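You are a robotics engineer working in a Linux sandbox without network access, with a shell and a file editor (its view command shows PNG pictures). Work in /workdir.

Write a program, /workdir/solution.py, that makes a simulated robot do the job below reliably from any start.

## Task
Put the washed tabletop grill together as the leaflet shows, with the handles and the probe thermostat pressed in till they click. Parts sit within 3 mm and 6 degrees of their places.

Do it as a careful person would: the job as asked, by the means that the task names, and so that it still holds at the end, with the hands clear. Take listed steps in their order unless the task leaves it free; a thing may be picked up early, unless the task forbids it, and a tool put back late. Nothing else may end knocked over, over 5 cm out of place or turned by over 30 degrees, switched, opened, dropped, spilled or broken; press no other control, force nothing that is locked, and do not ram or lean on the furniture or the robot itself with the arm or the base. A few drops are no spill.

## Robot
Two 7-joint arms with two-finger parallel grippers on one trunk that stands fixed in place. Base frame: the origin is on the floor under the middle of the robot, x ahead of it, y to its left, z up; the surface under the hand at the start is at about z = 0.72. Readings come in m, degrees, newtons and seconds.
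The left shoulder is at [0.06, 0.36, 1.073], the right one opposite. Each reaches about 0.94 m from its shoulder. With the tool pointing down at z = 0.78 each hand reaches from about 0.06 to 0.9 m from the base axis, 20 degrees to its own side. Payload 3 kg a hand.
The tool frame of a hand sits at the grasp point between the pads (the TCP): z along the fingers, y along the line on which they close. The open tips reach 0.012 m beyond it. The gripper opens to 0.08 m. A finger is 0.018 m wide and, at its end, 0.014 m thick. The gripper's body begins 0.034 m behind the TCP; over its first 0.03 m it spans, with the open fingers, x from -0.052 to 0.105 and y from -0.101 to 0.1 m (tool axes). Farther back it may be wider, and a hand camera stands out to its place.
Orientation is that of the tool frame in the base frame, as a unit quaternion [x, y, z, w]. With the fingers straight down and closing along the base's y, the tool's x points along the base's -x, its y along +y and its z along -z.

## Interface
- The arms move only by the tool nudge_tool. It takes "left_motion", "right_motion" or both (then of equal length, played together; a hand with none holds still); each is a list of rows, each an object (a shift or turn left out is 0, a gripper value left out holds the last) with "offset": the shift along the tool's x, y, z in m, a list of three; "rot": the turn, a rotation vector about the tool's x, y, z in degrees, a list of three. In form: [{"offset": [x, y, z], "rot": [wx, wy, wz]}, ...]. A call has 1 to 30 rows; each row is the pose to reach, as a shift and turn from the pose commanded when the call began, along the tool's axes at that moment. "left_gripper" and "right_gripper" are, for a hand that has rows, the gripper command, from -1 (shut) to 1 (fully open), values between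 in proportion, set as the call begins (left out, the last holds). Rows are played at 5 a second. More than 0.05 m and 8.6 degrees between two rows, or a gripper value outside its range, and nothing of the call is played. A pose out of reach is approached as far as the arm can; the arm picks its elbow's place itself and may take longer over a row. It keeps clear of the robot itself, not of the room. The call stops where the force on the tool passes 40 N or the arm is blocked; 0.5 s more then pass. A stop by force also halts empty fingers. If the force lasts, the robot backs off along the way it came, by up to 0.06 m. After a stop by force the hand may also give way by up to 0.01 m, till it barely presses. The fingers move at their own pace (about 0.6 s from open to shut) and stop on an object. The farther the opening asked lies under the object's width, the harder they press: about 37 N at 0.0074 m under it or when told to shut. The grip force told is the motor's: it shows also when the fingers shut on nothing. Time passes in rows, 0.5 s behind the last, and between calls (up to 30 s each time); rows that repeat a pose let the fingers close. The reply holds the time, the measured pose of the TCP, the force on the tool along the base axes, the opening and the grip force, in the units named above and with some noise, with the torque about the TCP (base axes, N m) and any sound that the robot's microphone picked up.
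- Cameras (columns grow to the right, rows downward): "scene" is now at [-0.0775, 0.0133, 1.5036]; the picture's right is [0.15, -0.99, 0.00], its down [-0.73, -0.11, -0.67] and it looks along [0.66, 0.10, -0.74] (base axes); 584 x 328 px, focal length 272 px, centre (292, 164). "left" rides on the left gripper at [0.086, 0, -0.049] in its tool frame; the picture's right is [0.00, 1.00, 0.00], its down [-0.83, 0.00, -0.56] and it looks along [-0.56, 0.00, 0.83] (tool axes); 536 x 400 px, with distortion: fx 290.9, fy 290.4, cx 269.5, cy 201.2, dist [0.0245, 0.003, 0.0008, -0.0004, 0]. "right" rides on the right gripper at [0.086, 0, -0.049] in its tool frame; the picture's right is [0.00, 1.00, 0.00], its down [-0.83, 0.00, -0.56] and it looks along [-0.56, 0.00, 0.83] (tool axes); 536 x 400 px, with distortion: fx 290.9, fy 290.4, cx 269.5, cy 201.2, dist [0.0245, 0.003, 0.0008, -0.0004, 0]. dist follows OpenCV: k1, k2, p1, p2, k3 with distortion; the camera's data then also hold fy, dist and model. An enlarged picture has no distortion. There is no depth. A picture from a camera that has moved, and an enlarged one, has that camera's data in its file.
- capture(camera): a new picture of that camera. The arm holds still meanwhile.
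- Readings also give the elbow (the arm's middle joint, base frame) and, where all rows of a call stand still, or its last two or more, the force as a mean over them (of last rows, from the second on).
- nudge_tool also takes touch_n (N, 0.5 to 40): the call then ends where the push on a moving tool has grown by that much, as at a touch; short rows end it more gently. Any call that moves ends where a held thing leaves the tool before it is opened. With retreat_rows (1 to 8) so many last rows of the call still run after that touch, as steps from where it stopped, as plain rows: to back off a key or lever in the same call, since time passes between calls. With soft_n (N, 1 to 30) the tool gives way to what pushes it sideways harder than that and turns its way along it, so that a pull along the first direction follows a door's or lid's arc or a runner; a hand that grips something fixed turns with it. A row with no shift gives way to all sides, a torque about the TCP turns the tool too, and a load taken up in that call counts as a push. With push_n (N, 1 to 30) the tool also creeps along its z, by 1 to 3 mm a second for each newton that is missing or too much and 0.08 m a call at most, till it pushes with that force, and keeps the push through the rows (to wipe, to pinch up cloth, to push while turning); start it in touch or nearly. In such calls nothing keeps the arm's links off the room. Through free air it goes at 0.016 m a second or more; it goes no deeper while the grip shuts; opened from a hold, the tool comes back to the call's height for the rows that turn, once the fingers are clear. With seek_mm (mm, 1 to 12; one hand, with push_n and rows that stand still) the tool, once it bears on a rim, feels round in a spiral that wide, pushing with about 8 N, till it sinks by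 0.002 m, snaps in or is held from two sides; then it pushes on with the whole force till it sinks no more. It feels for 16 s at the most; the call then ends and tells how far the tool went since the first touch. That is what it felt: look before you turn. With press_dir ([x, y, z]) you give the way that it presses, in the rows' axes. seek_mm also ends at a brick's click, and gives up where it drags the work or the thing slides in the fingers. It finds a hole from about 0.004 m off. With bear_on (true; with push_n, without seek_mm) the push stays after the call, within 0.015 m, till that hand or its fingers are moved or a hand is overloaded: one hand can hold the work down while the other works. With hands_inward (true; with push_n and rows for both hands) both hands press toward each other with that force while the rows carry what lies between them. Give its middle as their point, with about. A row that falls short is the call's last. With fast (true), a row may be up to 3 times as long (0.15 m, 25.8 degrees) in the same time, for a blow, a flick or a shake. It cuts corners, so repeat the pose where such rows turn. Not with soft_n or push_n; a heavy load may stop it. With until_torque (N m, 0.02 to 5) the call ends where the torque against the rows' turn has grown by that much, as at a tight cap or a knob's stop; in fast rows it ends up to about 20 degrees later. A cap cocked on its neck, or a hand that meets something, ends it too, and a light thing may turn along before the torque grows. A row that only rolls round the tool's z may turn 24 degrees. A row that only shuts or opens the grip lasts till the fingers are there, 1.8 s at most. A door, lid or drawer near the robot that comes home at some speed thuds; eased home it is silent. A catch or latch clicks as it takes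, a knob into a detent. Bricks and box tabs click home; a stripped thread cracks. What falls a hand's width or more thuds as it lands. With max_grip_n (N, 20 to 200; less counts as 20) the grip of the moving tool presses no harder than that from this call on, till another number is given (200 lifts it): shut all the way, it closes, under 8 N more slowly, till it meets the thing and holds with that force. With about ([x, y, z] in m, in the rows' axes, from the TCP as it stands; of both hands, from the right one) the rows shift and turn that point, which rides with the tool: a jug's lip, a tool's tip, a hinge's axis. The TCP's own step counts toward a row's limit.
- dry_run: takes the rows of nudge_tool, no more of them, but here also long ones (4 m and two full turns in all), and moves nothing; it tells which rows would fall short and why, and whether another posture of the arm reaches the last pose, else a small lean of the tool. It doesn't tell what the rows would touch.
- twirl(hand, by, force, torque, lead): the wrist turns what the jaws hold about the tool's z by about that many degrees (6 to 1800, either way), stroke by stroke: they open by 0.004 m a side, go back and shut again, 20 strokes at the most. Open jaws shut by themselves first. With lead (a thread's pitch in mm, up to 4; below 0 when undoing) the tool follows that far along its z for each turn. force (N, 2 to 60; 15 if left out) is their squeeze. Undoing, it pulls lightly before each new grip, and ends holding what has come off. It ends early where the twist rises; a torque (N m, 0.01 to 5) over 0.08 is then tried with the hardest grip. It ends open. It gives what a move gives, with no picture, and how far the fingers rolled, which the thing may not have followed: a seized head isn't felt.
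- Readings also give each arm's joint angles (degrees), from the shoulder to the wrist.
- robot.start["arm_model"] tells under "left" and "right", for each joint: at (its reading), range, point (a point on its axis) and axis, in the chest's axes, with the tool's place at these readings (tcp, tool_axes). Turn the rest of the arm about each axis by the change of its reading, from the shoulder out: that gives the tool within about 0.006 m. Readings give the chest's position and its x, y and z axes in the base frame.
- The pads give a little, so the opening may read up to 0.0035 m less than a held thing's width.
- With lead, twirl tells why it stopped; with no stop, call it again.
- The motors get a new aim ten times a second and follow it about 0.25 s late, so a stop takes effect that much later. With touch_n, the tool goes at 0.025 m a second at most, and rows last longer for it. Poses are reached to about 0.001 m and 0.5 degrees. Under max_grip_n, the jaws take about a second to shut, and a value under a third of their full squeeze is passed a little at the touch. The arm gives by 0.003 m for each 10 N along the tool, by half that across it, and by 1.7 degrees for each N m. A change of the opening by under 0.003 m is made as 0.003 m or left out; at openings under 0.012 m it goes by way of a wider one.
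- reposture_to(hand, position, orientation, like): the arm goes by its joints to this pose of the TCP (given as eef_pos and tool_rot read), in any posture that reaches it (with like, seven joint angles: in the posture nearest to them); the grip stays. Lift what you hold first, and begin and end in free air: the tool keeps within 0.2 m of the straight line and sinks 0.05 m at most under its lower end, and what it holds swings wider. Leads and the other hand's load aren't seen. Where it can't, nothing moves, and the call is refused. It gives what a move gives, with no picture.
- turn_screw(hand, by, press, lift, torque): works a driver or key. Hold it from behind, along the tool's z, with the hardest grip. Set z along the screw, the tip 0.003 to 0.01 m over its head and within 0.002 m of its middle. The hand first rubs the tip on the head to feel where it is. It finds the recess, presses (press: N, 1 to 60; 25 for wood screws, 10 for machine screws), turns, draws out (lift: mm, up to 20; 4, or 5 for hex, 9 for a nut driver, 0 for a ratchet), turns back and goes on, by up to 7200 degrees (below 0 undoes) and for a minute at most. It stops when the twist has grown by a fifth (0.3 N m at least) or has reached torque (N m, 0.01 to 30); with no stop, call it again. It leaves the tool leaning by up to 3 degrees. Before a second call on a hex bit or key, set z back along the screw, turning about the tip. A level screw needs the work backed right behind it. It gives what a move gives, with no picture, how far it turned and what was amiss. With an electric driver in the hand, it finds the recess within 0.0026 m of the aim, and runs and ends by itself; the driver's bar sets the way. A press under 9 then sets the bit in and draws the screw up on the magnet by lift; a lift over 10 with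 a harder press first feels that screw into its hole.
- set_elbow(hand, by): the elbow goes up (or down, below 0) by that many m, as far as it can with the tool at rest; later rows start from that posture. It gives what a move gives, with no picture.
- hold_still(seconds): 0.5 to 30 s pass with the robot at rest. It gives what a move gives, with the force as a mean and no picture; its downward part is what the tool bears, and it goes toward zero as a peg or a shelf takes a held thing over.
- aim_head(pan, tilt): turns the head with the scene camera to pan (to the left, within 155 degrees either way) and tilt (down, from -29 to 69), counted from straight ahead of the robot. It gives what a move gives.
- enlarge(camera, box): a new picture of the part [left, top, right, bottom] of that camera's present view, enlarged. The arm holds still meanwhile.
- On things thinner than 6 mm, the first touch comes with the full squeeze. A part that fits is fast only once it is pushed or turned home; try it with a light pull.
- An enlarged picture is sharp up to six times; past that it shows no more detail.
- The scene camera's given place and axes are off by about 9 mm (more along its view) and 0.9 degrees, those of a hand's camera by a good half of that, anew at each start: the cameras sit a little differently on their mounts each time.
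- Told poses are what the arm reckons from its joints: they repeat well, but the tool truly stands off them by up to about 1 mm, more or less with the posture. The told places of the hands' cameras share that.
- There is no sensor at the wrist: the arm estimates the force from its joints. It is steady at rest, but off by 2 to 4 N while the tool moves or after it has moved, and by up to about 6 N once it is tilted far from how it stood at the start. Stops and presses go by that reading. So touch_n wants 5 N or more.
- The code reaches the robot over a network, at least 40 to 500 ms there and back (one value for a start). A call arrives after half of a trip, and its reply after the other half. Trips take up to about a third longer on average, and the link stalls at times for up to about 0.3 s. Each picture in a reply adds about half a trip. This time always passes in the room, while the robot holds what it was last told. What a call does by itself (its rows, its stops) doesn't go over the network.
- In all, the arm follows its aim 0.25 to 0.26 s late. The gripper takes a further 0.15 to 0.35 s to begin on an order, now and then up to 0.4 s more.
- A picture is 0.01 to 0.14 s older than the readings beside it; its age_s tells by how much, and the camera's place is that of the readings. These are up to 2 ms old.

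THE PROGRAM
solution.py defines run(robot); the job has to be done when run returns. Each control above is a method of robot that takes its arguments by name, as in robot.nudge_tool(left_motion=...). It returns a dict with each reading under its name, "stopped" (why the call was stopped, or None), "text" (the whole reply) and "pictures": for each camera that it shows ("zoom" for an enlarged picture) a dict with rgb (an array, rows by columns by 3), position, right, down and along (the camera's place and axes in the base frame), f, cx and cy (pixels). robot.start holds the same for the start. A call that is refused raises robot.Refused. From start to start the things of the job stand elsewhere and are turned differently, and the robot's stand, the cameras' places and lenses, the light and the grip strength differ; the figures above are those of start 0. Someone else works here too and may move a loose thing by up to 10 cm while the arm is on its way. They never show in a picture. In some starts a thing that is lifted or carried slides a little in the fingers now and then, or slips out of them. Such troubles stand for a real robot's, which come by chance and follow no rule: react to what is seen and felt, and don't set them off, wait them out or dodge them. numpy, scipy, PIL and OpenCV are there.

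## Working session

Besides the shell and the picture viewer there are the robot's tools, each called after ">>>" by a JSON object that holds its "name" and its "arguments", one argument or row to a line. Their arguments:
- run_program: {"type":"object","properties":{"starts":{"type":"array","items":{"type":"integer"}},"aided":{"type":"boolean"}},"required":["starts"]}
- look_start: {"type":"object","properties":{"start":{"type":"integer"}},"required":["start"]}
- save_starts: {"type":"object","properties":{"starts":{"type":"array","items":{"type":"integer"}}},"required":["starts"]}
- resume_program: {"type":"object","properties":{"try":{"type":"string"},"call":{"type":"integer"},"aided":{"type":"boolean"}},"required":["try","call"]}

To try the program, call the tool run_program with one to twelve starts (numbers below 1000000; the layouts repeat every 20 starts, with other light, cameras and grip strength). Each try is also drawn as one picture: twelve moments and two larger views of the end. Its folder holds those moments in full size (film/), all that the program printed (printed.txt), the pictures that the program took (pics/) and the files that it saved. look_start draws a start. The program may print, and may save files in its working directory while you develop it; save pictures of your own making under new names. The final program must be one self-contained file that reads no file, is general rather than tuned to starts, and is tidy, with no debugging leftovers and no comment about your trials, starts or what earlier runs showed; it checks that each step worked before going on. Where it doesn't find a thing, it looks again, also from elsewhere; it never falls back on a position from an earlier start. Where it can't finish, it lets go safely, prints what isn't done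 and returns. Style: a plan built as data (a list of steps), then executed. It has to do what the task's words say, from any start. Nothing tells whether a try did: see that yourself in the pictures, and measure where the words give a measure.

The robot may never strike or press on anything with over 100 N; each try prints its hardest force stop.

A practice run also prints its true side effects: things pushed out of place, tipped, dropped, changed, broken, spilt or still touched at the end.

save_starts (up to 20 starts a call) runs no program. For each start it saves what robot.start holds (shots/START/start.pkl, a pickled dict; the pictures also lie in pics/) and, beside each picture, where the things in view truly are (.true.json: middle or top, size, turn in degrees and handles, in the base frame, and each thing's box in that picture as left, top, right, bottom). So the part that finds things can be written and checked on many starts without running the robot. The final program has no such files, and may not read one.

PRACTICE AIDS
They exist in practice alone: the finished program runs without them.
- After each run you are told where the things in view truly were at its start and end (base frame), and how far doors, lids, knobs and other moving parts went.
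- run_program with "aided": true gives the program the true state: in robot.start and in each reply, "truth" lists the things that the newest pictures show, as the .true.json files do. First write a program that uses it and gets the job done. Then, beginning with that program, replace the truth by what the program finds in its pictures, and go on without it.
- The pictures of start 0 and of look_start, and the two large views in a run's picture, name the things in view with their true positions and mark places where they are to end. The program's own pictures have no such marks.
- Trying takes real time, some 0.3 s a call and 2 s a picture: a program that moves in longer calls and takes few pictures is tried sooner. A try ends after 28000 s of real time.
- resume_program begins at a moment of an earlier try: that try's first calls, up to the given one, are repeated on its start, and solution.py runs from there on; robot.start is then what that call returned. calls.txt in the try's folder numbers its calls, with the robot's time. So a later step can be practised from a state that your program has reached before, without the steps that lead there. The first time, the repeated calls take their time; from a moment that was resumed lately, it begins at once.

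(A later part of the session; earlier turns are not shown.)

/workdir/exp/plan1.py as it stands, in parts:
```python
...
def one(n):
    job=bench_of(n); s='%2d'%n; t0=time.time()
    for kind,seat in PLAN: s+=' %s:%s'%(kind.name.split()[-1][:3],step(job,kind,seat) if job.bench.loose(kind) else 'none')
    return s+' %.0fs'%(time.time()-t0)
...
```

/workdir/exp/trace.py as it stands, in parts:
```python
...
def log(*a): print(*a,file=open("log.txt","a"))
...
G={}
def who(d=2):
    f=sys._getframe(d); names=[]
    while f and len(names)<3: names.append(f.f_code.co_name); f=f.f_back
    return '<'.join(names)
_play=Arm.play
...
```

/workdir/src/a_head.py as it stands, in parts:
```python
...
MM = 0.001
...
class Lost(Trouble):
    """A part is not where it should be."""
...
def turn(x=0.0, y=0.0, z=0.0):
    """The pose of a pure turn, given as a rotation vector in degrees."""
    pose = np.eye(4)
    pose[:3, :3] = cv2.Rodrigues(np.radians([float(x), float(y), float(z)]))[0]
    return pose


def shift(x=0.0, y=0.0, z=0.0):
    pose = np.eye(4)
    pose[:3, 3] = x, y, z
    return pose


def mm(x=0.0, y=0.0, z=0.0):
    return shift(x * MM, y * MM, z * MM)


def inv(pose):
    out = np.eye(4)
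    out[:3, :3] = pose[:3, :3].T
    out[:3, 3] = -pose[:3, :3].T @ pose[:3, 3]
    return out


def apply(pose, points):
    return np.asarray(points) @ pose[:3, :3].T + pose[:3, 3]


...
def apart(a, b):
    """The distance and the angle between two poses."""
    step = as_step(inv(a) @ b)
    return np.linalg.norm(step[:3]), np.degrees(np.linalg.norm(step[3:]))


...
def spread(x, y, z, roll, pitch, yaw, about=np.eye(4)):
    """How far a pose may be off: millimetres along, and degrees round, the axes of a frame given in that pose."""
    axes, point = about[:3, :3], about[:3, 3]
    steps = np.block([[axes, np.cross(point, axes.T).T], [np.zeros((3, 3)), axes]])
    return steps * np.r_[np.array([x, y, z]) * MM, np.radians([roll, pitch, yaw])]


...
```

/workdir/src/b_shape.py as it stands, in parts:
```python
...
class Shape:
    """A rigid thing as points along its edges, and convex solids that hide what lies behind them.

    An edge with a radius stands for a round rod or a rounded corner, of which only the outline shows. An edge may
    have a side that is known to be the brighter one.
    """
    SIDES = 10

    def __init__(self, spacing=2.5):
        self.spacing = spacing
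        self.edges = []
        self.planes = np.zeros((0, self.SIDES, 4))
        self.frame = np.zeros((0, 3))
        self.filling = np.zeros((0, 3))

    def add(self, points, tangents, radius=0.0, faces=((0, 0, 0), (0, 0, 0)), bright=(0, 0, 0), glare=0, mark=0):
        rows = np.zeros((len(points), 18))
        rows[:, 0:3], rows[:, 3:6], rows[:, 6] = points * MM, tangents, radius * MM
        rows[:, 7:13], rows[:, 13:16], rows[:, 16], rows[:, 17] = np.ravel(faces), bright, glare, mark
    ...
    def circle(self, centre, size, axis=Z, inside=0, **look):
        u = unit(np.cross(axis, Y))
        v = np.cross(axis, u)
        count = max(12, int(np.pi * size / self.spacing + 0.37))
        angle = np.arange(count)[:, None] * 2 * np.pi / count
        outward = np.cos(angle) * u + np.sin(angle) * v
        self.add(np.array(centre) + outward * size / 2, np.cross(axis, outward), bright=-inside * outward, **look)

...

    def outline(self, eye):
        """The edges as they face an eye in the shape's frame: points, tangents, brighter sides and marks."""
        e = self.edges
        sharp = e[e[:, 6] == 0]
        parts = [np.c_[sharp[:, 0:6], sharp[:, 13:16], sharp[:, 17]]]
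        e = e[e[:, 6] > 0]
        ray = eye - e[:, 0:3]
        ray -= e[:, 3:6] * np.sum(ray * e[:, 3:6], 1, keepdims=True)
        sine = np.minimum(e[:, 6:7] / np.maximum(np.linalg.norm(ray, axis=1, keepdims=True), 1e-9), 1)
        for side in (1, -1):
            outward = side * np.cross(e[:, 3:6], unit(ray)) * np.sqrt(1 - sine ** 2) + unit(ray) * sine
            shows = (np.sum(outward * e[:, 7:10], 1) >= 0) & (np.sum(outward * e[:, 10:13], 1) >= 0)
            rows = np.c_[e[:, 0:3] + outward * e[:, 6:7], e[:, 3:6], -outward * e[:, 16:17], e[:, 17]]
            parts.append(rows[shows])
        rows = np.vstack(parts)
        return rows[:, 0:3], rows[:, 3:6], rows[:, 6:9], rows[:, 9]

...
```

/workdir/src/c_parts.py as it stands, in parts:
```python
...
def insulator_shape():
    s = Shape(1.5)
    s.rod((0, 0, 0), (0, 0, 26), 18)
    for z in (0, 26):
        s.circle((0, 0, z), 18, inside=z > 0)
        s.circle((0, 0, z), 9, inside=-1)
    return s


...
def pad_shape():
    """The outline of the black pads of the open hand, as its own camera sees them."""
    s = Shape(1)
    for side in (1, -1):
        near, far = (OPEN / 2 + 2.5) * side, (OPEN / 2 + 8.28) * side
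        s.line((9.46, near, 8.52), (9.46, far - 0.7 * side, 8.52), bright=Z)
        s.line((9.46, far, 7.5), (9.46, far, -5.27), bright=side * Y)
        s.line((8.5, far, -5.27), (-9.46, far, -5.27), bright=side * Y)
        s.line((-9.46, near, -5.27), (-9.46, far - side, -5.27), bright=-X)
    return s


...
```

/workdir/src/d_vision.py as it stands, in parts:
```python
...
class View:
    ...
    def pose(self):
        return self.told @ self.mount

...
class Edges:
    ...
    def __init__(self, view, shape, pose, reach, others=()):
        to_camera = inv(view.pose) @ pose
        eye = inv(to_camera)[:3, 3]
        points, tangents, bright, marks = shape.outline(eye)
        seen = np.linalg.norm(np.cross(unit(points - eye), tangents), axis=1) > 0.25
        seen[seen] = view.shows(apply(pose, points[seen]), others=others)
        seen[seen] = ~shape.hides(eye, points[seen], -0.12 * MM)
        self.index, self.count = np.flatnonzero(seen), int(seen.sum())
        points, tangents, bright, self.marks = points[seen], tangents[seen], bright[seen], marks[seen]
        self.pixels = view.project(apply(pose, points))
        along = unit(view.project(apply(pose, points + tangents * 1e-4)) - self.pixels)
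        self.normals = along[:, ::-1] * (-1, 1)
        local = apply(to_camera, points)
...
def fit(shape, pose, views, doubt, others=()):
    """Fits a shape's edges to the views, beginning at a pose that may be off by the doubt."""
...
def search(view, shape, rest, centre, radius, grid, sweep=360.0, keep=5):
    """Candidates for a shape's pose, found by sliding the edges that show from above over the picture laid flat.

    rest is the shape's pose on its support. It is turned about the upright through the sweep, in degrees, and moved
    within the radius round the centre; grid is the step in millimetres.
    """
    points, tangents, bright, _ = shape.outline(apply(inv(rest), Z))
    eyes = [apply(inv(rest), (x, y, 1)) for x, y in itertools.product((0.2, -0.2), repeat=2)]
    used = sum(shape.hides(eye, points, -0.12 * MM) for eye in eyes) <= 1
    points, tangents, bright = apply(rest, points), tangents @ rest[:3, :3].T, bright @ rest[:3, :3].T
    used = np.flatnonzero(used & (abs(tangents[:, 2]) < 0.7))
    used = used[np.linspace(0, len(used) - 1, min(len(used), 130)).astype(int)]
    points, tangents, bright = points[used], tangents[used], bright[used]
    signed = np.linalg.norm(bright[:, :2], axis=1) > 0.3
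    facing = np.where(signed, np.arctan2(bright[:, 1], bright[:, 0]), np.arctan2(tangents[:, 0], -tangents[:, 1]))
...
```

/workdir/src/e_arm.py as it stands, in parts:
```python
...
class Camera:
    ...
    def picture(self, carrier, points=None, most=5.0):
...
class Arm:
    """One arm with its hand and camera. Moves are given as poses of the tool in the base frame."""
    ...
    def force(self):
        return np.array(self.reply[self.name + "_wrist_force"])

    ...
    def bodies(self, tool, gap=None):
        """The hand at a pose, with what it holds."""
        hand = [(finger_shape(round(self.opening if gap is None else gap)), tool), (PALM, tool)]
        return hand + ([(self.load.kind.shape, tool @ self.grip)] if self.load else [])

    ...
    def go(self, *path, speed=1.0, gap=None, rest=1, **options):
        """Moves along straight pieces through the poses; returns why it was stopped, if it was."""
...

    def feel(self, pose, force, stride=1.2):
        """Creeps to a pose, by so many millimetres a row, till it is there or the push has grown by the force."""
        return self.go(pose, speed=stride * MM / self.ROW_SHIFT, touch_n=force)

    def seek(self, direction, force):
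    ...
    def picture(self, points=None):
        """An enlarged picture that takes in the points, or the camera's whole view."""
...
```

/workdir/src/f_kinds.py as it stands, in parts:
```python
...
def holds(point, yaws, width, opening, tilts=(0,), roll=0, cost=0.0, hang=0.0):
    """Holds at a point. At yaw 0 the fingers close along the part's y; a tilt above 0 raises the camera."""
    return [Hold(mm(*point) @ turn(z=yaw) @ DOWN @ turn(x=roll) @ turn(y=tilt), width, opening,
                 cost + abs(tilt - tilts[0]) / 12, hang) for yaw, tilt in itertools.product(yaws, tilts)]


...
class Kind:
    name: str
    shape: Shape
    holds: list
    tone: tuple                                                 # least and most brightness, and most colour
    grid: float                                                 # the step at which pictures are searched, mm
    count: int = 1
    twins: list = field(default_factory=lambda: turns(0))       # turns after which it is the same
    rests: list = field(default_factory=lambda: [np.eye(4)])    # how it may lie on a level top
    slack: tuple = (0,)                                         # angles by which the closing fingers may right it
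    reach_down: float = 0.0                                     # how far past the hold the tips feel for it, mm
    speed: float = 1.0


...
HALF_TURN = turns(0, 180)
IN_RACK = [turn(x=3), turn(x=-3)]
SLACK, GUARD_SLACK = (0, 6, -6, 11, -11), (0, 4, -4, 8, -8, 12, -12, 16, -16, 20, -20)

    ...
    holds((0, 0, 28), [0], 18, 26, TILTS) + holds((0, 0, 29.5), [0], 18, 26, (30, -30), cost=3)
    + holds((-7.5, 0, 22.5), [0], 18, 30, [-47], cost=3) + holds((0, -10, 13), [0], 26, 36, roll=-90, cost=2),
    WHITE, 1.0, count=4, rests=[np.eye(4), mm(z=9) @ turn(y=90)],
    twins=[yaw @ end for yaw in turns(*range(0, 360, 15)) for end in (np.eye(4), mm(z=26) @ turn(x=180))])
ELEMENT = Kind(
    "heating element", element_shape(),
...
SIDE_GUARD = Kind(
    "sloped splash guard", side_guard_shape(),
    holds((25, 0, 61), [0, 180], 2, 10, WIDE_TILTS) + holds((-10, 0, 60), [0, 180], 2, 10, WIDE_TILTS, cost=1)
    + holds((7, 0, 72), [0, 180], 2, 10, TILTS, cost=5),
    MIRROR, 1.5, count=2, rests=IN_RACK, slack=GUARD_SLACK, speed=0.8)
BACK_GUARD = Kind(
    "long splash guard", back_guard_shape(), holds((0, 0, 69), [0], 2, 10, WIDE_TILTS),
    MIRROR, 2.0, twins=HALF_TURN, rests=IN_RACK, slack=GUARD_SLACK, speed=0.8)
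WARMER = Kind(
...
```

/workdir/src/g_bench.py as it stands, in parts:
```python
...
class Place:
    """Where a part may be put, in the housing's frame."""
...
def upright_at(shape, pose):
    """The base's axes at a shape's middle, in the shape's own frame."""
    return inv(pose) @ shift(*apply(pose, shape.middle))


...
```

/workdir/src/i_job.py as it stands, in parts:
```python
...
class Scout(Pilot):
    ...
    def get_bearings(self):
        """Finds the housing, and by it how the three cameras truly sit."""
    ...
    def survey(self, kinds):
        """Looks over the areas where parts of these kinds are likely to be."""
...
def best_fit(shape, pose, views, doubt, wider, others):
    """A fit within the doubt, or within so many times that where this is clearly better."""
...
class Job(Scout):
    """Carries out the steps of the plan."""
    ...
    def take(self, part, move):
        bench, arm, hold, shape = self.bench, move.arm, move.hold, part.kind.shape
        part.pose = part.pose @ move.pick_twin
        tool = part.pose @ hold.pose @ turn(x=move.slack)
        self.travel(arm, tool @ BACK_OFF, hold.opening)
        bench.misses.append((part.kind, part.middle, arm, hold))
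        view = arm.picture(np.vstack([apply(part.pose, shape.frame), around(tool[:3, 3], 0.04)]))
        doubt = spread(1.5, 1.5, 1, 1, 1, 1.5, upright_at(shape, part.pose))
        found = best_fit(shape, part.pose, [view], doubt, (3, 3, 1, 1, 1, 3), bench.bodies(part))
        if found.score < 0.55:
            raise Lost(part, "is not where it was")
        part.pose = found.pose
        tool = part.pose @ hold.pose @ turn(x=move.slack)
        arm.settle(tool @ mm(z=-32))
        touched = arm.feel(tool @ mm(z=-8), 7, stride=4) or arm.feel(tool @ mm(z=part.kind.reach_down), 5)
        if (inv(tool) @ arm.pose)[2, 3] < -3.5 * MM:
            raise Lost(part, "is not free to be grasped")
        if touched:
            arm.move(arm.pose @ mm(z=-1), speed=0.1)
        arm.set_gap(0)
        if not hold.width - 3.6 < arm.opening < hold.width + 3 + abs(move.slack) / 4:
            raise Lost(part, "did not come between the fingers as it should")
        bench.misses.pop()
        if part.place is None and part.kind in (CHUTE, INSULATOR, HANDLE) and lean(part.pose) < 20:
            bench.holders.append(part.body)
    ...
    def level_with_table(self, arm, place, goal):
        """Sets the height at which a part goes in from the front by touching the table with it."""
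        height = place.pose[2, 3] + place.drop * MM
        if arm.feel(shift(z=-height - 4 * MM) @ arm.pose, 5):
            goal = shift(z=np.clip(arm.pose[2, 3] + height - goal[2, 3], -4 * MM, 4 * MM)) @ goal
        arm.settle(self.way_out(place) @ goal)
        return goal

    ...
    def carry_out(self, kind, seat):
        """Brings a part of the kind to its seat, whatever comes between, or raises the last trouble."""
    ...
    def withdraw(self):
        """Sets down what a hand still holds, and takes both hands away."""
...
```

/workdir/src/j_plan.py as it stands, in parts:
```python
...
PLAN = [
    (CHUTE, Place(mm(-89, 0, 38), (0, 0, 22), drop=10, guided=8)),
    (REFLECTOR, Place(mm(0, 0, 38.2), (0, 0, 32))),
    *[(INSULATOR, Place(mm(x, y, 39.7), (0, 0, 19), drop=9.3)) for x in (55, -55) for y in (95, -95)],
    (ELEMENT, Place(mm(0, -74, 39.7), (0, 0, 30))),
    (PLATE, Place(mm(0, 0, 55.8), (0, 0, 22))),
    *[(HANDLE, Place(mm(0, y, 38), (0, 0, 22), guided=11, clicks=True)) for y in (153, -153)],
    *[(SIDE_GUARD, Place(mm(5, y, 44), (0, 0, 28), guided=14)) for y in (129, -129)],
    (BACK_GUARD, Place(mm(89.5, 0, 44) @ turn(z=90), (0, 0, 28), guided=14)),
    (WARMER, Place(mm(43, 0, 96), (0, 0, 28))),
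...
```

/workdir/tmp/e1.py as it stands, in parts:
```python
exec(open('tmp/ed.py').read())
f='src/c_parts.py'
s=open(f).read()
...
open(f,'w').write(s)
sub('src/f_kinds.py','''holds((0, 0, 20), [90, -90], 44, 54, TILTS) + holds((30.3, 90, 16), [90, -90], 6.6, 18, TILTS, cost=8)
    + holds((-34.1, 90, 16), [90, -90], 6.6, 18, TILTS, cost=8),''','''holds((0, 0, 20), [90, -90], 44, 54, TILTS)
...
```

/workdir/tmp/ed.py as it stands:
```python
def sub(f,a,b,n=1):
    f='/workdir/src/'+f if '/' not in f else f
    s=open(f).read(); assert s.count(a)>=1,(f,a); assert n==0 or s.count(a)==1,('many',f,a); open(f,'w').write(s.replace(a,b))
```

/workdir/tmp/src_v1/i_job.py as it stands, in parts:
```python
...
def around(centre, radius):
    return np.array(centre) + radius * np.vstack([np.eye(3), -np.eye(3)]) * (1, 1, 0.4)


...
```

View /workdir/tmp/a.png

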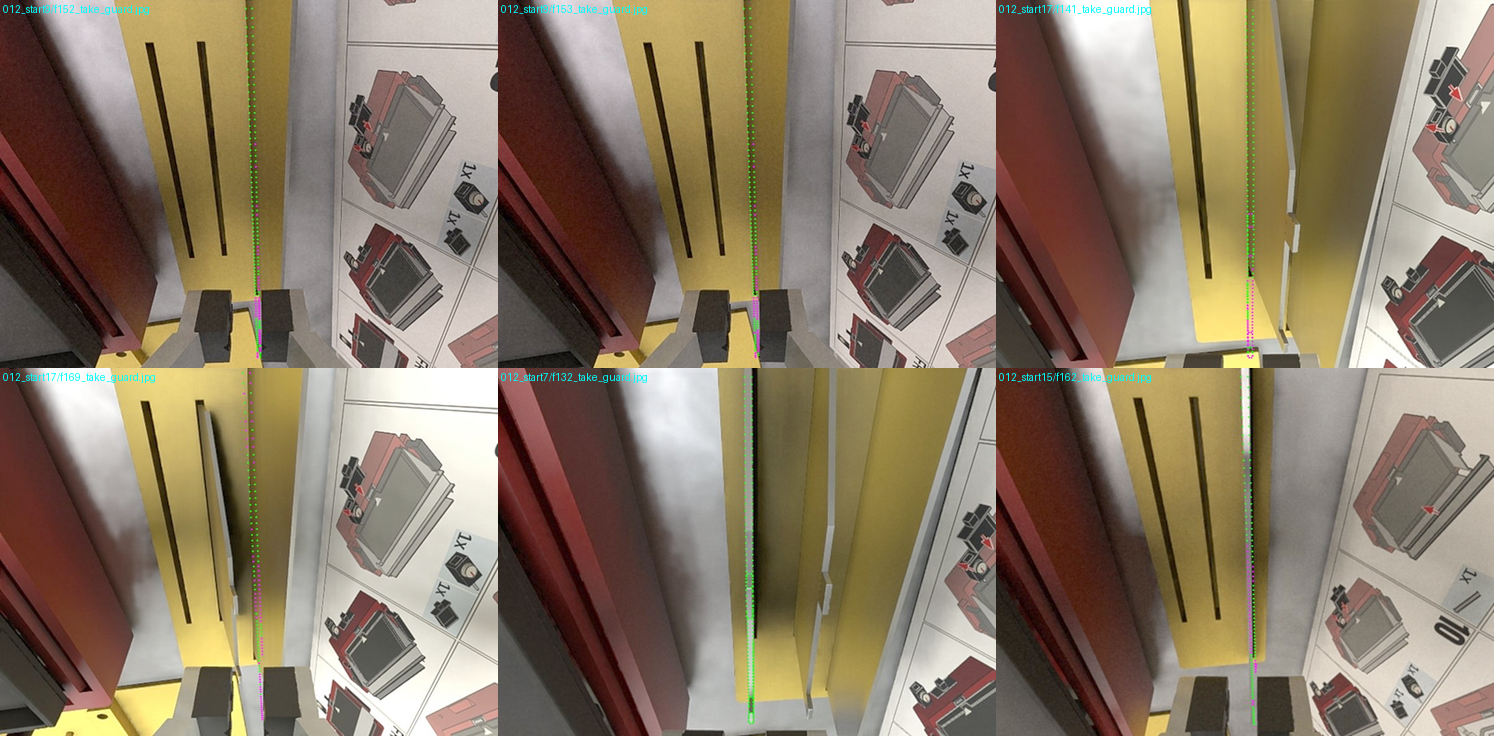

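```bash
cd /workdir && cat > tmp/e2.py <<'E'
exec(open('tmp/ed.py').read())
f='src/b_shape.py'
sub(f,'''    have a side that is known to be the brighter one.
    """
    SIDES = 10

    def __init__(self, spacing=2.5):
        self.spacing = spacing
''','''    have a side that is known to be the brighter one; unless the shape is painted so, this is due to the light from
    above and holds only while that face lies level.
    """
    SIDES = 10

    def __init__(self, spacing=2.5, painted=False):
        self.spacing, self.painted = spacing, painted
''')
sub(f,'''    def outline(self, eye):
        """The edges as they face an eye in the shape's frame: points, tangents, brighter sides and marks."""
        e = self.edges
        sharp = e[e[:, 6] == 0]
        parts = [np.c_[sharp[:, 0:6], sharp[:, 13:16], sharp[:, 17]]]
''','''    def outline(self, eye, up=Z):
        """The edges as they face an eye in the shape's frame: points, tangents, brighter sides and marks."""
        e = self.edges
        sharp = e[e[:, 6] == 0]
        lit = self.painted | (np.abs(np.cross(sharp[:, 3:6], sharp[:, 13:16]) @ up) > 0.6)
        parts = [np.c_[sharp[:, 0:6], sharp[:, 13:16] * lit[:, None], sharp[:, 17]]]
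''')
sub('src/c_parts.py','''    s = Shape(1)
    for side in (1, -1):
        near, far''','''    s = Shape(1, painted=True)
    for side in (1, -1):
        near, far''')
sub('src/c_parts.py','''        s.circle((0, 0, z), 18, inside=z > 0)''','''        s.circle((0, 0, z), 18, inside=1)''') if False else None
f='src/d_vision.py'
sub(f,"shape.outline(eye)\n","shape.outline(eye, pose[2, :3])\n")
sub(f,"shape.outline(apply(inv(rest), Z))","shape.outline(apply(inv(rest), Z), rest[2, :3])")
f='src/e_arm.py'
sub(f,'''    def feel(self, pose, force, stride=1.2):
        """Creeps to a pose, by so many millimetres a row, till it is there or the push has grown by the force."""
        return self.go(pose, speed=stride * MM / self.ROW_SHIFT, touch_n=force)
''','''    def feel(self, pose, force, stride=1.2, expected=np.inf):
        """Creeps to a pose, by so many millimetres a row, till it is there or the push has grown by the force.

        The felt force is noisy, so a touch that comes more than the expected millimetres early is tried again.
        """
        stopped = self.go(pose, speed=stride * MM / self.ROW_SHIFT, touch_n=force)
        if stopped and apart(self.pose, pose)[0] > expected * MM:
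            return self.feel(pose, force + 1, stride)
        return stopped
''')
f='src/f_kinds.py'
sub(f,'''    + holds((-7.5, 0, 22.5), [0], 18, 30, [-47], cost=3) + holds((0, -10, 13), [0], 26, 36, roll=-90, cost=2),
''','''    + holds((-7.5, 0, 22.5), [0], 18, 30, [-47], cost=3) + holds((0, -10, 13), [0], 26, 36, roll=-90, cost=2)
    + holds((-6, 0, 13), [0], 18, 28, [-90], cost=2) + holds((-8, 0, 18), [0], 18, 28, (-90, -75), cost=3)
    + holds((-8, 0, 8), [0], 18, 28, (-90, -105), cost=3),
''')
sub(f,'''    reach_down: float = 0.0 ''','''    sways: tuple = (0,)                                         # angles by which it may tip over in its holder
    reach_down: float = 0.0 ''')
sub(f,"count=2, rests=IN_RACK, slack=GUARD_SLACK, speed=0.8)","count=2, rests=IN_RACK, slack=GUARD_SLACK, sways=GUARD_SWAYS, speed=0.8)")
sub(f,"twins=HALF_TURN, rests=IN_RACK, slack=GUARD_SLACK, speed=0.8)","twins=HALF_TURN, rests=IN_RACK, slack=GUARD_SLACK, sways=GUARD_SWAYS, speed=0.8)")
sub(f,"IN_RACK = [turn(x=3), turn(x=-3)]\n","IN_RACK, GUARD_SWAYS = [turn(x=4), turn(x=-4)], (0, 5, -5, 10, -10, 15, -15)\n")
f='src/j_plan.py'
sub(f,"Place(mm(5, y, 44), (0, 0, 28), guided=14)) for y in (129, -129)]","Place(mm(5, 128.6 * side, 44) @ turn(x=side), (0, 0, 28), guided=14)) for side in (1, -1)]")
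sub(f,"Place(mm(89.5, 0, 44) @ turn(z=90),","Place(mm(89.4, 0, 44) @ turn(y=1) @ turn(z=90),")
f='src/i_job.py'
sub(f,'''        view = arm.picture(np.vstack([apply(part.pose, shape.frame), around(tool[:3, 3], 0.04)]))
        doubt = spread(1.5, 1.5, 1, 1, 1, 1.5, upright_at(shape, part.pose))
        found = best_fit(shape, part.pose, [view], doubt, (3, 3, 1, 1, 1, 3), bench.bodies(part))
        if found.score < 0.55:
            raise Lost(part, "is not where it was")
''','''        view = arm.picture(np.vstack([apply(part.pose, shape.frame), around(tool[:3, 3], 0.04)]))
        doubt = spread(1.5, 1.5, 1, 1, 1, 1.5, upright_at(shape, part.pose))
        found = best_fit(shape, part.pose, [view], doubt, (3, 3, 1, 1, 1, 3), bench.bodies(part))
        for sway in part.kind.sways[1:] if found.score < 0.8 else ():
            swayed = fit(shape, part.pose @ turn(x=sway), [view], doubt, bench.bodies(part))
            if swayed.score > found.score + 0.1:
                part.pose = swayed.pose
                raise Lost(part, "has tipped over")
        if found.score < 0.55:
            raise Lost(part, "is not where it was")
''') if False else None
sub(f,'''        touched = arm.feel(tool @ mm(z=-8), 7, stride=4) or arm.feel(tool @ mm(z=part.kind.reach_down), 5)
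''','''        depth = part.kind.reach_down
        touched = arm.feel(tool @ mm(z=-8), 7, 4, expected=0) or arm.feel(tool @ mm(z=depth), 5, expected=depth + 2)
''')
sub(f,"arm.feel(shift(z=-height - 4 * MM) @ arm.pose, 5):","arm.feel(shift(z=-height - 4 * MM) @ arm.pose, 5, expected=7):")
E
python3 tmp/e2.py
cat > exp/e9.py <<'E'

def tr(r):
    H=G['job'].bench.table[:3,3]
    return ' '.join('%s(%.0f,%.0f,%.0f|%s,%s)'%(t['name'][0],*(np.array(t['centre'])-H)*1000,t['yaw'],t['tilt']) for t in r.get('truth',[]) if 'guard' in t['name'] or 'rack' in t['name'])
_p2=Arm.play
def play2(s,poses,gap=None,**o):
    st=_play(s,poses,gap,**o); w=who()
    if G.get('on'):
        r=s.robot.capture(camera='scene') if G.get('cap') else s.reply
        t=tr(r); log('   #%d %s %s'%(G['r'].n,s.name[0],w),'F',s.force,'gap %.1f'%s.opening,'z %.0f'%(s.pose[2,3]*1000-720),'STOP' if st else '',t if t!=G.get('last') else ''); G['last']=t
    return st
Arm.play=play2
_t2=Job.take
def take2(s,part,move):
    G['cap']=True; _t2(s,part,move)
Job.take=take2
def _run(robot):
    job=Job(robot); job.get_bearings(); job.survey([SIDE_GUARD,BACK_GUARD]); G['on']=True
    for kind,seat in PLAN[10:13]: job.carry_out(kind,seat)
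    job.withdraw()
E
./mk exp/e9.py; cat tmp/ed.py; (OMP_NUM_THREADS=1 sed -i 's/t\[.yaw.\]+(0 if .guard. in k.name or r is not None and r\[2,2\]<.5 else 90)/t["yaw"]+(0 if "guard" in k.name else 90)/' exp/plan1.py; OMP_NUM_THREADS=1 ./py exp/plan1.py "[2,4,6,8,12,5]" > tmp/plan.txt 2>&1 &) ; grep -n "turn(z=t" exp/plan1.py
```

```text
def sub(f,a,b,n=1):
    f='/workdir/src/'+f if '/' not in f else f
    s=open(f).read(); assert s.count(a)>=1,(f,a); assert n==0 or s.count(a)==1,('many',f,a); open(f,'w').write(s.replace(a,b))
12:            p=shift(*t['centre'])@turn(z=t["yaw"]+(0 if "guard" in k.name else 90))@r@shift(*-k.shape.middle)
```

>>> {"name": "run_program", "arguments": {
  "starts": [17,9,15,11],
  "aided": true
}}

```text
start 17: the program ran to its end; ended at 178 s after 140 calls; force stops 0; side effects: none; picture: runs/016_start17/film.png
truly, at the start (base frame, m): grill housing middle [0.515, 0.215, 0.751], turned -90.0 degrees; cooking plate middle [0.417, 0.545, 0.739], turned -84.0 degrees; heat reflector middle [0.595, 0.564, 0.735], turned -84.0 degrees; insulator middle [0.498, -0.028, 0.739], turned 67.0 degrees; insulator middle [0.417, 0.025, 0.733], turned -120.0 degrees; insulator middle [0.506, -0.099, 0.739], turned -90.0 degrees; insulator middle [0.506, -0.142, 0.739], turned -90.0 degrees; heating element middle [0.684, -0.146, 0.737], turned -100.0 degrees; grease chute middle [0.506, -0.191, 0.739], turned -90.0 degrees; grease cup middle [0.407, -0.15, 0.739], turned -173.0 degrees; bun warmer middle [0.463, -0.298, 0.73], turned -21.0 degrees; long splash guard middle [0.714, 0.167, 0.759], turned -94.0 degrees; sloped splash guard middle [0.689, 0.169, 0.759], turned -94.0 degrees; sloped splash guard middle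 [0.664, 0.17, 0.759], turned -94.0 degrees; carrying handle middle [0.56, -0.044, 0.751], turned 0.0 degrees; carrying handle middle [0.561, -0.154, 0.751], turned 0.0 degrees
truly, at the end (base frame, m): grill housing middle [0.515, 0.215, 0.751], turned -90.0 degrees; cooking plate middle [0.417, 0.545, 0.739], turned -84.0 degrees; heat reflector middle [0.595, 0.564, 0.735], turned -84.0 degrees; insulator middle [0.498, -0.028, 0.739], turned 67.0 degrees; insulator middle [0.417, 0.025, 0.733], turned -120.0 degrees; insulator middle [0.506, -0.099, 0.739], turned -90.0 degrees; insulator middle [0.506, -0.142, 0.739], turned -90.0 degrees; heating element middle [0.684, -0.146, 0.737], turned -100.0 degrees; grease chute middle [0.506, -0.191, 0.739], turned -90.0 degrees; grease cup middle [0.407, -0.15, 0.739], turned -173.0 degrees; bun warmer middle [0.463, -0.298, 0.73], turned -21.0 degrees; long splash guard middle [0.607, 0.215, 0.799], turned -90.0 degrees; sloped splash guard middle [0.521, 0.089, 0.799], turned 0.0 degrees; sloped splash guard middle [0.52, 0.342, 0.799], turned 0.0 degrees; carrying handle middle [0.56, -0.044, 0.751], turned 0.0 degrees; carrying handle middle [0.561, -0.154, 0.751], turned 0.0 degrees

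start 9: the program ran to its end; ended at 227 s after 162 calls; force stops 0; side effects: none; picture: runs/016_start9/film.png
truly, at the start (base frame, m): grill housing middle [0.565, 0.215, 0.751], turned -90.0 degrees; cooking plate middle [0.481, 0.562, 0.739], turned -98.0 degrees; heat reflector middle [0.659, 0.538, 0.735], turned -98.0 degrees; insulator middle [0.55, 0.0, 0.739], turned -90.0 degrees; insulator middle [0.55, -0.043, 0.739], turned -90.0 degrees; insulator middle [0.531, -0.092, 0.739], turned 52.0 degrees; insulator middle [0.55, -0.129, 0.739], turned -90.0 degrees; heating element middle [0.686, -0.085, 0.737], turned -90.0 degrees; grease chute middle [0.55, -0.178, 0.739], turned -90.0 degrees; grease cup middle [0.455, -0.125, 0.739], turned -90.0 degrees; bun warmer middle [0.565, -0.232, 0.736], turned 0.0 degrees; long splash guard middle [0.758, 0.18, 0.759], turned -97.0 degrees; sloped splash guard middle [0.733, 0.183, 0.759], turned -97.0 degrees; sloped splash guard middle [0.708, 0.186, 0.759], turned -97.0 degrees; carrying handle middle [0.605, -0.032, 0.751], turned 0.0 degrees; carrying handle middle [0.605, -0.142, 0.751], turned 0.0 degrees
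truly, at the end (base frame, m): grill housing middle [0.565, 0.215, 0.751], turned -90.0 degrees; cooking plate middle [0.481, 0.562, 0.739], turned -98.0 degrees; heat reflector middle [0.659, 0.538, 0.735], turned -98.0 degrees; insulator middle [0.55, 0.0, 0.739], turned -90.0 degrees; insulator middle [0.55, -0.043, 0.739], turned -90.0 degrees; insulator middle [0.531, -0.092, 0.739], turned 52.0 degrees; insulator middle [0.55, -0.129, 0.739], turned -90.0 degrees; heating element middle [0.686, -0.085, 0.737], turned -90.0 degrees; grease chute middle [0.55, -0.178, 0.739], turned -90.0 degrees; grease cup middle [0.455, -0.125, 0.739], turned -90.0 degrees; bun warmer middle [0.565, -0.232, 0.736], turned 0.0 degrees; long splash guard middle [0.655, 0.214, 0.799], turned 90.0 degrees; sloped splash guard middle [0.571, 0.087, 0.799], turned 0.0 degrees; sloped splash guard middle [0.57, 0.344, 0.799], turned 0.0 degrees; carrying handle middle [0.605, -0.032, 0.751], turned 0.0 degrees; carrying handle middle [0.605, -0.142, 0.751], turned 0.0 degrees

start 15: the program ran to its end; ended at 222 s after 153 calls; force stops 0; side effects: none; picture: runs/016_start15/film.png
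truly, at the start (base frame, m): grill housing middle [0.665, 0.265, 0.751], turned -90.0 degrees; cooking plate middle [0.611, 0.642, 0.739], turned -95.0 degrees; heat reflector middle [0.789, 0.628, 0.735], turned -95.0 degrees; insulator middle [0.627, 0.051, 0.739], turned 140.0 degrees; insulator middle [0.636, -0.037, 0.739], turned 98.0 degrees; insulator middle [0.67, -0.039, 0.739], turned -100.0 degrees; insulator middle [0.657, -0.079, 0.739], turned -86.0 degrees; heating element middle [0.84, -0.138, 0.734], turned 94.0 degrees; grease chute middle [0.66, -0.128, 0.739], turned -86.0 degrees; grease cup middle [0.561, -0.082, 0.739], turned -86.0 degrees; bun warmer middle [0.653, -0.243, 0.733], turned -151.0 degrees; long splash guard middle [0.853, 0.307, 0.759], turned -88.0 degrees; sloped splash guard middle [0.828, 0.306, 0.759], turned -88.0 degrees; sloped splash guard middle [0.803, 0.306, 0.759], turned -88.0 degrees; carrying handle middle [0.705, 0.022, 0.751], turned 4.0 degrees; carrying handle middle [0.713, -0.088, 0.751], turned 4.0 degrees
truly, at the end (base frame, m): grill housing middle [0.665, 0.265, 0.751], turned -90.0 degrees; cooking plate middle [0.611, 0.642, 0.739], turned -95.0 degrees; heat reflector middle [0.789, 0.628, 0.735], turned -95.0 degrees; insulator middle [0.627, 0.051, 0.739], turned 140.0 degrees; insulator middle [0.636, -0.037, 0.739], turned 98.0 degrees; insulator middle [0.67, -0.039, 0.739], turned -100.0 degrees; insulator middle [0.657, -0.079, 0.739], turned -86.0 degrees; heating element middle [0.84, -0.138, 0.734], turned 94.0 degrees; grease chute middle [0.66, -0.128, 0.739], turned -86.0 degrees; grease cup middle [0.561, -0.082, 0.739], turned -86.0 degrees; bun warmer middle [0.653, -0.243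, 0.733], turned -151.0 degrees; long splash guard middle [0.755, 0.264, 0.799], turned -90.0 degrees; sloped splash guard middle [0.671, 0.137, 0.799], turned 0.0 degrees; sloped splash guard middle [0.669, 0.393, 0.799], turned 0.0 degrees; carrying handle middle [0.705, 0.022, 0.751], turned 4.0 degrees; carrying handle middle [0.713, -0.088, 0.751], turned 4.0 degrees

start 11: the program ran to its end; ended at 271 s after 222 calls; force stops 0; side effects: none; picture: runs/016_start11/film.png
truly, at the start (base frame, m): grill housing middle [0.665, 0.115, 0.751], turned -90.0 degrees; cooking plate middle [0.593, 0.535, 0.739], turned -111.0 degrees; heat reflector middle [0.786, 0.436, 0.735], turned -95.0 degrees; insulator middle [0.697, -0.113, 0.739], turned 45.0 degrees; insulator middle [0.746, -0.074, 0.733], turned 20.0 degrees; insulator middle [0.679, -0.195, 0.739], turned -89.0 degrees; insulator middle [0.68, -0.238, 0.739], turned -89.0 degrees; heating element middle [0.815, -0.193, 0.737], turned -89.0 degrees; grease chute middle [0.68, -0.287, 0.739], turned -89.0 degrees; grease cup middle [0.584, -0.235, 0.739], turned -89.0 degrees; bun warmer middle [0.696, -0.341, 0.736], turned 1.0 degrees; long splash guard middle [0.861, 0.061, 0.759], turned -96.0 degrees; sloped splash guard middle [0.836, 0.064, 0.759], turned -96.0 degrees; sloped splash guard middle [0.811, 0.066, 0.759], turned -96.0 degrees; carrying handle middle [0.734, -0.14, 0.751], turned 1.0 degrees; carrying handle middle [0.735, -0.25, 0.751], turned 1.0 degrees
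truly, at the end (base frame, m): grill housing middle [0.665, 0.115, 0.751], turned -90.0 degrees; cooking plate middle [0.593, 0.535, 0.739], turned -111.0 degrees; heat reflector middle [0.786, 0.436, 0.735], turned -95.0 degrees; insulator middle [0.697, -0.113, 0.739], turned 45.0 degrees; insulator middle [0.746, -0.074, 0.733], turned 20.0 degrees; insulator middle [0.679, -0.195, 0.739], turned -89.0 degrees; insulator middle [0.68, -0.238, 0.739], turned -89.0 degrees; heating element middle [0.815, -0.193, 0.737], turned -89.0 degrees; grease chute middle [0.68, -0.287, 0.739], turned -89.0 degrees; grease cup middle [0.584, -0.235, 0.739], turned -89.0 degrees; bun warmer middle [0.696, -0.341, 0.736], turned 1.0 degrees; long splash guard middle [0.755, 0.115, 0.799], turned -90.0 degrees; sloped splash guard middle [0.671, -0.011, 0.799], turned 0.0 degrees; sloped splash guard middle [0.67, 0.243, 0.799], turned 0.0 degrees; carrying handle middle [0.734, -0.14, 0.751], turned 1.0 degrees; carrying handle middle [0.735, -0.25, 0.751], turned 1.0 degrees
```

```bash
cd /workdir && cat tmp/plan.txt | sed 's/chu.*ref/ref/; s/ele:.*pla:/pla:/'; grep -v "FIT.*housing \(0\|1\)" runs/016_start17/log.txt | awk '/STEP 10/{p=1} p' | sed 's/  */ /g; s/go<//; s/move<//' | cut -c1-170 | grep -v "settle\|line_up_" | head -75
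```

```text
 2 ref:l3 ins:l0 ins:l0 ins:l0 ins:l8+r5+l0 pla:l4 han:l0 han:r0 gua:l0s-4 gua:l0s-4 gua:l0s-8 war:l8 the:r1 cup:r1 36s
 4 ref:l3 ins:l0 ins:r0 ins:r0 ins:l8+l5+r0 pla:l4 han:l0 han:r0 gua:l0s-4 gua:l0s-4 gua:l0s-4 war:r0 the:l2 cup:r0 43s
 6 ref:l3 ins:l0 ins:r0 ins:l0 ins:r11+r5+r0 pla:l4s5 han:l0 han:r0 gua:l0s-4 gua:l0s-4 gua:l0s-4 war:r2 the:r0 cup:r0 47s
 8 ref:l3 ins:l0 ins:l0 ins:l0 ins:l8+r5+r0 pla:l4 han:l0 han:r0 gua:l0s-4 gua:l0s-4 gua:l0 war:l0 the:r0 cup:r3 47s
12 ref:l3 ins:l0 ins:r0 ins:r0 ins:l10+r5+r0 pla:l4 han:l2 han:r0 gua:l0s-4 gua:l0s-4 gua:l0s-4 war:r0 the:l1 cup:l3 81s
 5 ref:l3 ins:l0 ins:l0 ins:l0 ins:r0 pla:l4s5(4) han:r0 han:r0 gua:l0s-4 gua:l0s-4 gua:l0 war:r0 the:l0 cup:l3 71s
STEP 10 sloped splash guard call 31 t 58 real 86
 TAKE sloped splash guard left hold 0 slack 0 at [150.9 -43.5 4. 2.9 -2.9 -93.7] to [ 5. 128.6 44. 1. 0. 0. ]
 #33 l travel F [-0.9 1.2 -0.2] gap 9.2 z 120 l(198,-48,39|-94.0,4) s(173,-46,39|-94.0,4) s(148,-45,39|-94.0,4)
 FIT f004_take_guard 0.95/201 moved [-0.5 0.3 -0.2 0.3 0.3 0. ] in housing [151.2 -43.1 3.8 3.3 -2.9 -93.7]
 #38 l feel<take F [-0.3 0.6 0.7] gap 9.2 z 73 
 #40 l feel<take F [ 0.8 -0.3 1.4] gap 9.2 z 65 
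 #42 l set_gap<take<take F [ 0.5 -0.3 1.3] gap 1.6 z 65 l(198,-48,39|-94.0,4) s(173,-46,39|-94.0,4) s(149,-45,39|-94.0,4)
 #44 l feel<take F [-0.3 -0.2 -1.1] gap 1.6 z 95 l(198,-48,39|-94.0,4) s(173,-46,39|-94.0,4) s(149,-44,69|-94.0,4)
 #46 l travel F [-2. -1. -0.4] gap 1.6 z 140 l(198,-48,39|-94.0,4) s(173,-46,39|-94.0,4) s(149,-45,114|-94.0,4)
 #48 l travel F [ 0. -0.7 -1.1] gap 1.6 z 156 l(198,-48,39|-94.0,4) s(173,-46,39|-94.0,4) s(5,127,127|0.0,3)
 #52 l line_up F [-0.4 1.1 -0.9] gap 1.6 z 156 l(198,-48,39|-94.0,4) s(173,-46,39|-94.0,4) s(6,127,128|1.0,2)
 #60 l feel<insert F [-2. 0.3 -0.3] gap 1.6 z 106 STOP l(198,-48,39|-94.0,4) s(173,-46,39|-94.0,4) s(5,128,79|0.0,1)
 INSERT True off [0.2 0.3 0.2] clicked False
 #62 l set_gap<let_put F [-1.8 0.2 -0.5] gap 10.6 z 106 l(198,-48,39|-94.0,4) s(173,-46,39|-94.0,4) s(4,128,79|0.0,2)
 #64 l let_go F [0.5 0.3 0.6] gap 10.6 z 161 
 FIT f013_verify_guard 0.84/405 0.95/201 0.72/204 moved [-0.3 0.4 0.6 1. 0.3 0. ] in housing [ 4.7 129. 44.6 2. 0.3 0.1]
 FIT f014_verify_guard 0.84/405 0.95/201 0.71/204 moved [-0.3 0.4 0.6 1. 0.3 0.1] in housing [ 4.7 129. 44.6 2. 0.3 0.1]
 ISAT True [-0.3 0.4 0.6 1. 0.3 0. ]
 ISAT True [-0.3 0.4 0.6 1. 0.3 0. ]
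STEP 11 sloped splash guard call 66 t 104 real 144
 TAKE sloped splash guard left hold 0 slack -4 at [175.8 -44.9 3.9 3. -2.7 -93.6] to [ 5. -128.6 44. -1. 0. 0. ]
 #68 l travel F [-1.2 -0.1 -0.8] gap 10.6 z 118 
 FIT f015_take_guard 0.90/201 moved [-0.6 0.3 -0.3 0.3 0.2 -0.1] in housing [176.2 -44.3 3.7 3.3 -2.8 -93.7]
 #73 l feel<take F [0.6 0.5 0.5] gap 10.6 z 73 
 #75 l feel<take F [0. 0.2 0.3] gap 10.6 z 66 
 #77 l set_gap<take<take F [-1.7 0.1 0.8] gap 1.5 z 66 l(199,-48,39|-94.0,4) s(174,-46,39|-94.0,6) s(4,128,79|0.0,2)
 #79 l feel<take F [-1.1 -0.5 -1.5] gap 1.5 z 96 l(199,-48,39|-94.0,5) s(175,-46,69|-94.0,7) s(4,128,79|0.0,2)
 #81 l travel F [-0.8 -0.5 -1.4] gap 1.5 z 140 l(199,-48,39|-94.0,5) s(175,-47,114|-94.0,7) s(4,128,79|0.0,2)
 #83 l travel F [-0.4 0.5 -1.6] gap 1.5 z 155 l(199,-48,39|-94.0,5) s(6,-129,128|0.0,1) s(4,128,79|0.0,2)
 #87 l line_up F [-0.6 -0.3 -1.7] gap 1.5 z 154 l(199,-48,39|-94.0,5) s(5,-128,128|0.0,2) s(4,128,79|0.0,2)
 #97 l feel<insert F [0. 2. 1.1] gap 1.5 z 106 STOP l(199,-48,39|-94.0,5) s(5,-128,79|0.0,1) s(4,128,79|0.0,2)
 INSERT True off [ 0.1 -0.1 1.2] clicked False
 #99 l set_gap<let_put F [-0.2 1.8 -0.7] gap 10.5 z 106 l(199,-48,39|-94.0,5) s(5,-127,79|0.0,5) s(4,128,79|0.0,2)
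 #101 l let_go F [-1.9 0.5 -0.8] gap 10.5 z 160 l(199,-48,39|-94.0,5) s(5,-126,79|0.0,6) s(4,128,79|0.0,2)
 FIT f024_verify_guard 0.93/316 0.93/197 0.92/119 moved [ 0.5 -1.2 1.5 -5. 0.2 0.1] in housing [ 5.4 -129.7 45.6 -6. 0.2 0.1]
 ISAT True [ 0.5 -1.2 1.5 -5. 0.2 0.1]
 ISAT True [ 0.5 -1.2 1.5 -5. 0.2 0.1]
STEP 12 long splash guard call 103 t 142 real 197
 TAKE long splash guard left hold 0 slack 0 at [202.1 -47.1 4.8 -4.6 -3.8 86.1] to [89.4 0. 44. 0.8 0.8 90. ]
 #105 l travel F [-0.6 0.1 0.9] gap 10.5 z 129 
 FIT f025_take_guard 0.88/185 moved [-0. 1. 0.1 -0.4 0. 0.1] in housing [203.1 -47.1 5. 3.6 -4.3 -93.7]
 #110 l feel<take F [-1.8 0. 0.8] gap 10.5 z 82 
 #112 l feel<take F [-0.8 -0.2 0.8] gap 10.5 z 74 
 #114 l set_gap<take<take F [-0.9 -0.2 0.8] gap 1.6 z 74 l(200,-48,39|-94.0,5) s(5,-126,79|0.0,6) s(4,128,79|0.0,2)
 #116 l feel<take F [-0.8 -0.2 -2.1] gap 1.6 z 104 l(199,-47,69|-94.0,5) s(5,-126,79|0.0,6) s(4,128,79|0.0,2)
 #118 l travel F [-0.5 0.1 -1. ] gap 1.6 z 118 l(199,-48,84|-94.0,5) s(5,-126,79|0.0,6) s(4,128,79|0.0,2)
 #120 l travel F [-1.4 0.3 0.4] gap 1.6 z 163 l(89,-2,128|-90.0,1) s(5,-126,79|0.0,6) s(4,128,79|0.0,2)
 #124 l line_up F [-1.1 0.2 -0.5] gap 1.6 z 163 l(89,0,128|-90.0,1) s(5,-126,79|0.0,6) s(4,128,79|0.0,2)
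 #132 l feel<insert F [0.4 0. 0.8] gap 1.6 z 114 STOP l(89,1,79|-90.0,1) s(5,-126,79|0.0,6) s(4,128,79|0.0,2)
 INSERT True off [ 0.1 -0.2 1. ] clicked False
 #134 l set_gap<let_put F [0.7 0. 0.8] gap 10.6 z 114 l(91,0,79|-90.0,6) s(5,-126,79|0.0,6) s(4,128,79|0.0,2)
 #136 l let_go F [-0.9 0.3 0. ] gap 10.6 z 169 l(91,0,79|-90.0,6) s(5,-126,79|0.0,6) s(4,127,79|0.0,2)
 FIT f034_verify_guard 0.93/349 0.92/167 0.92/181 moved [-0.7 1. 0.1 -3.4 -0.1 -0. ] in housing [ 90.4 0.7 44.1 -3.6 3.4 -90. ]
 ISAT True [-0.7 1. 0.1 -3.4 -0.1 -0. ]
 ISAT True [-0.7 1. 0.1 -3.4 -0.1 -0. ]
 #140 l travel F [ 0.8 -0.6 -0.2] gap 80.0 z 300 
END t 178 real 247 calls 140
```

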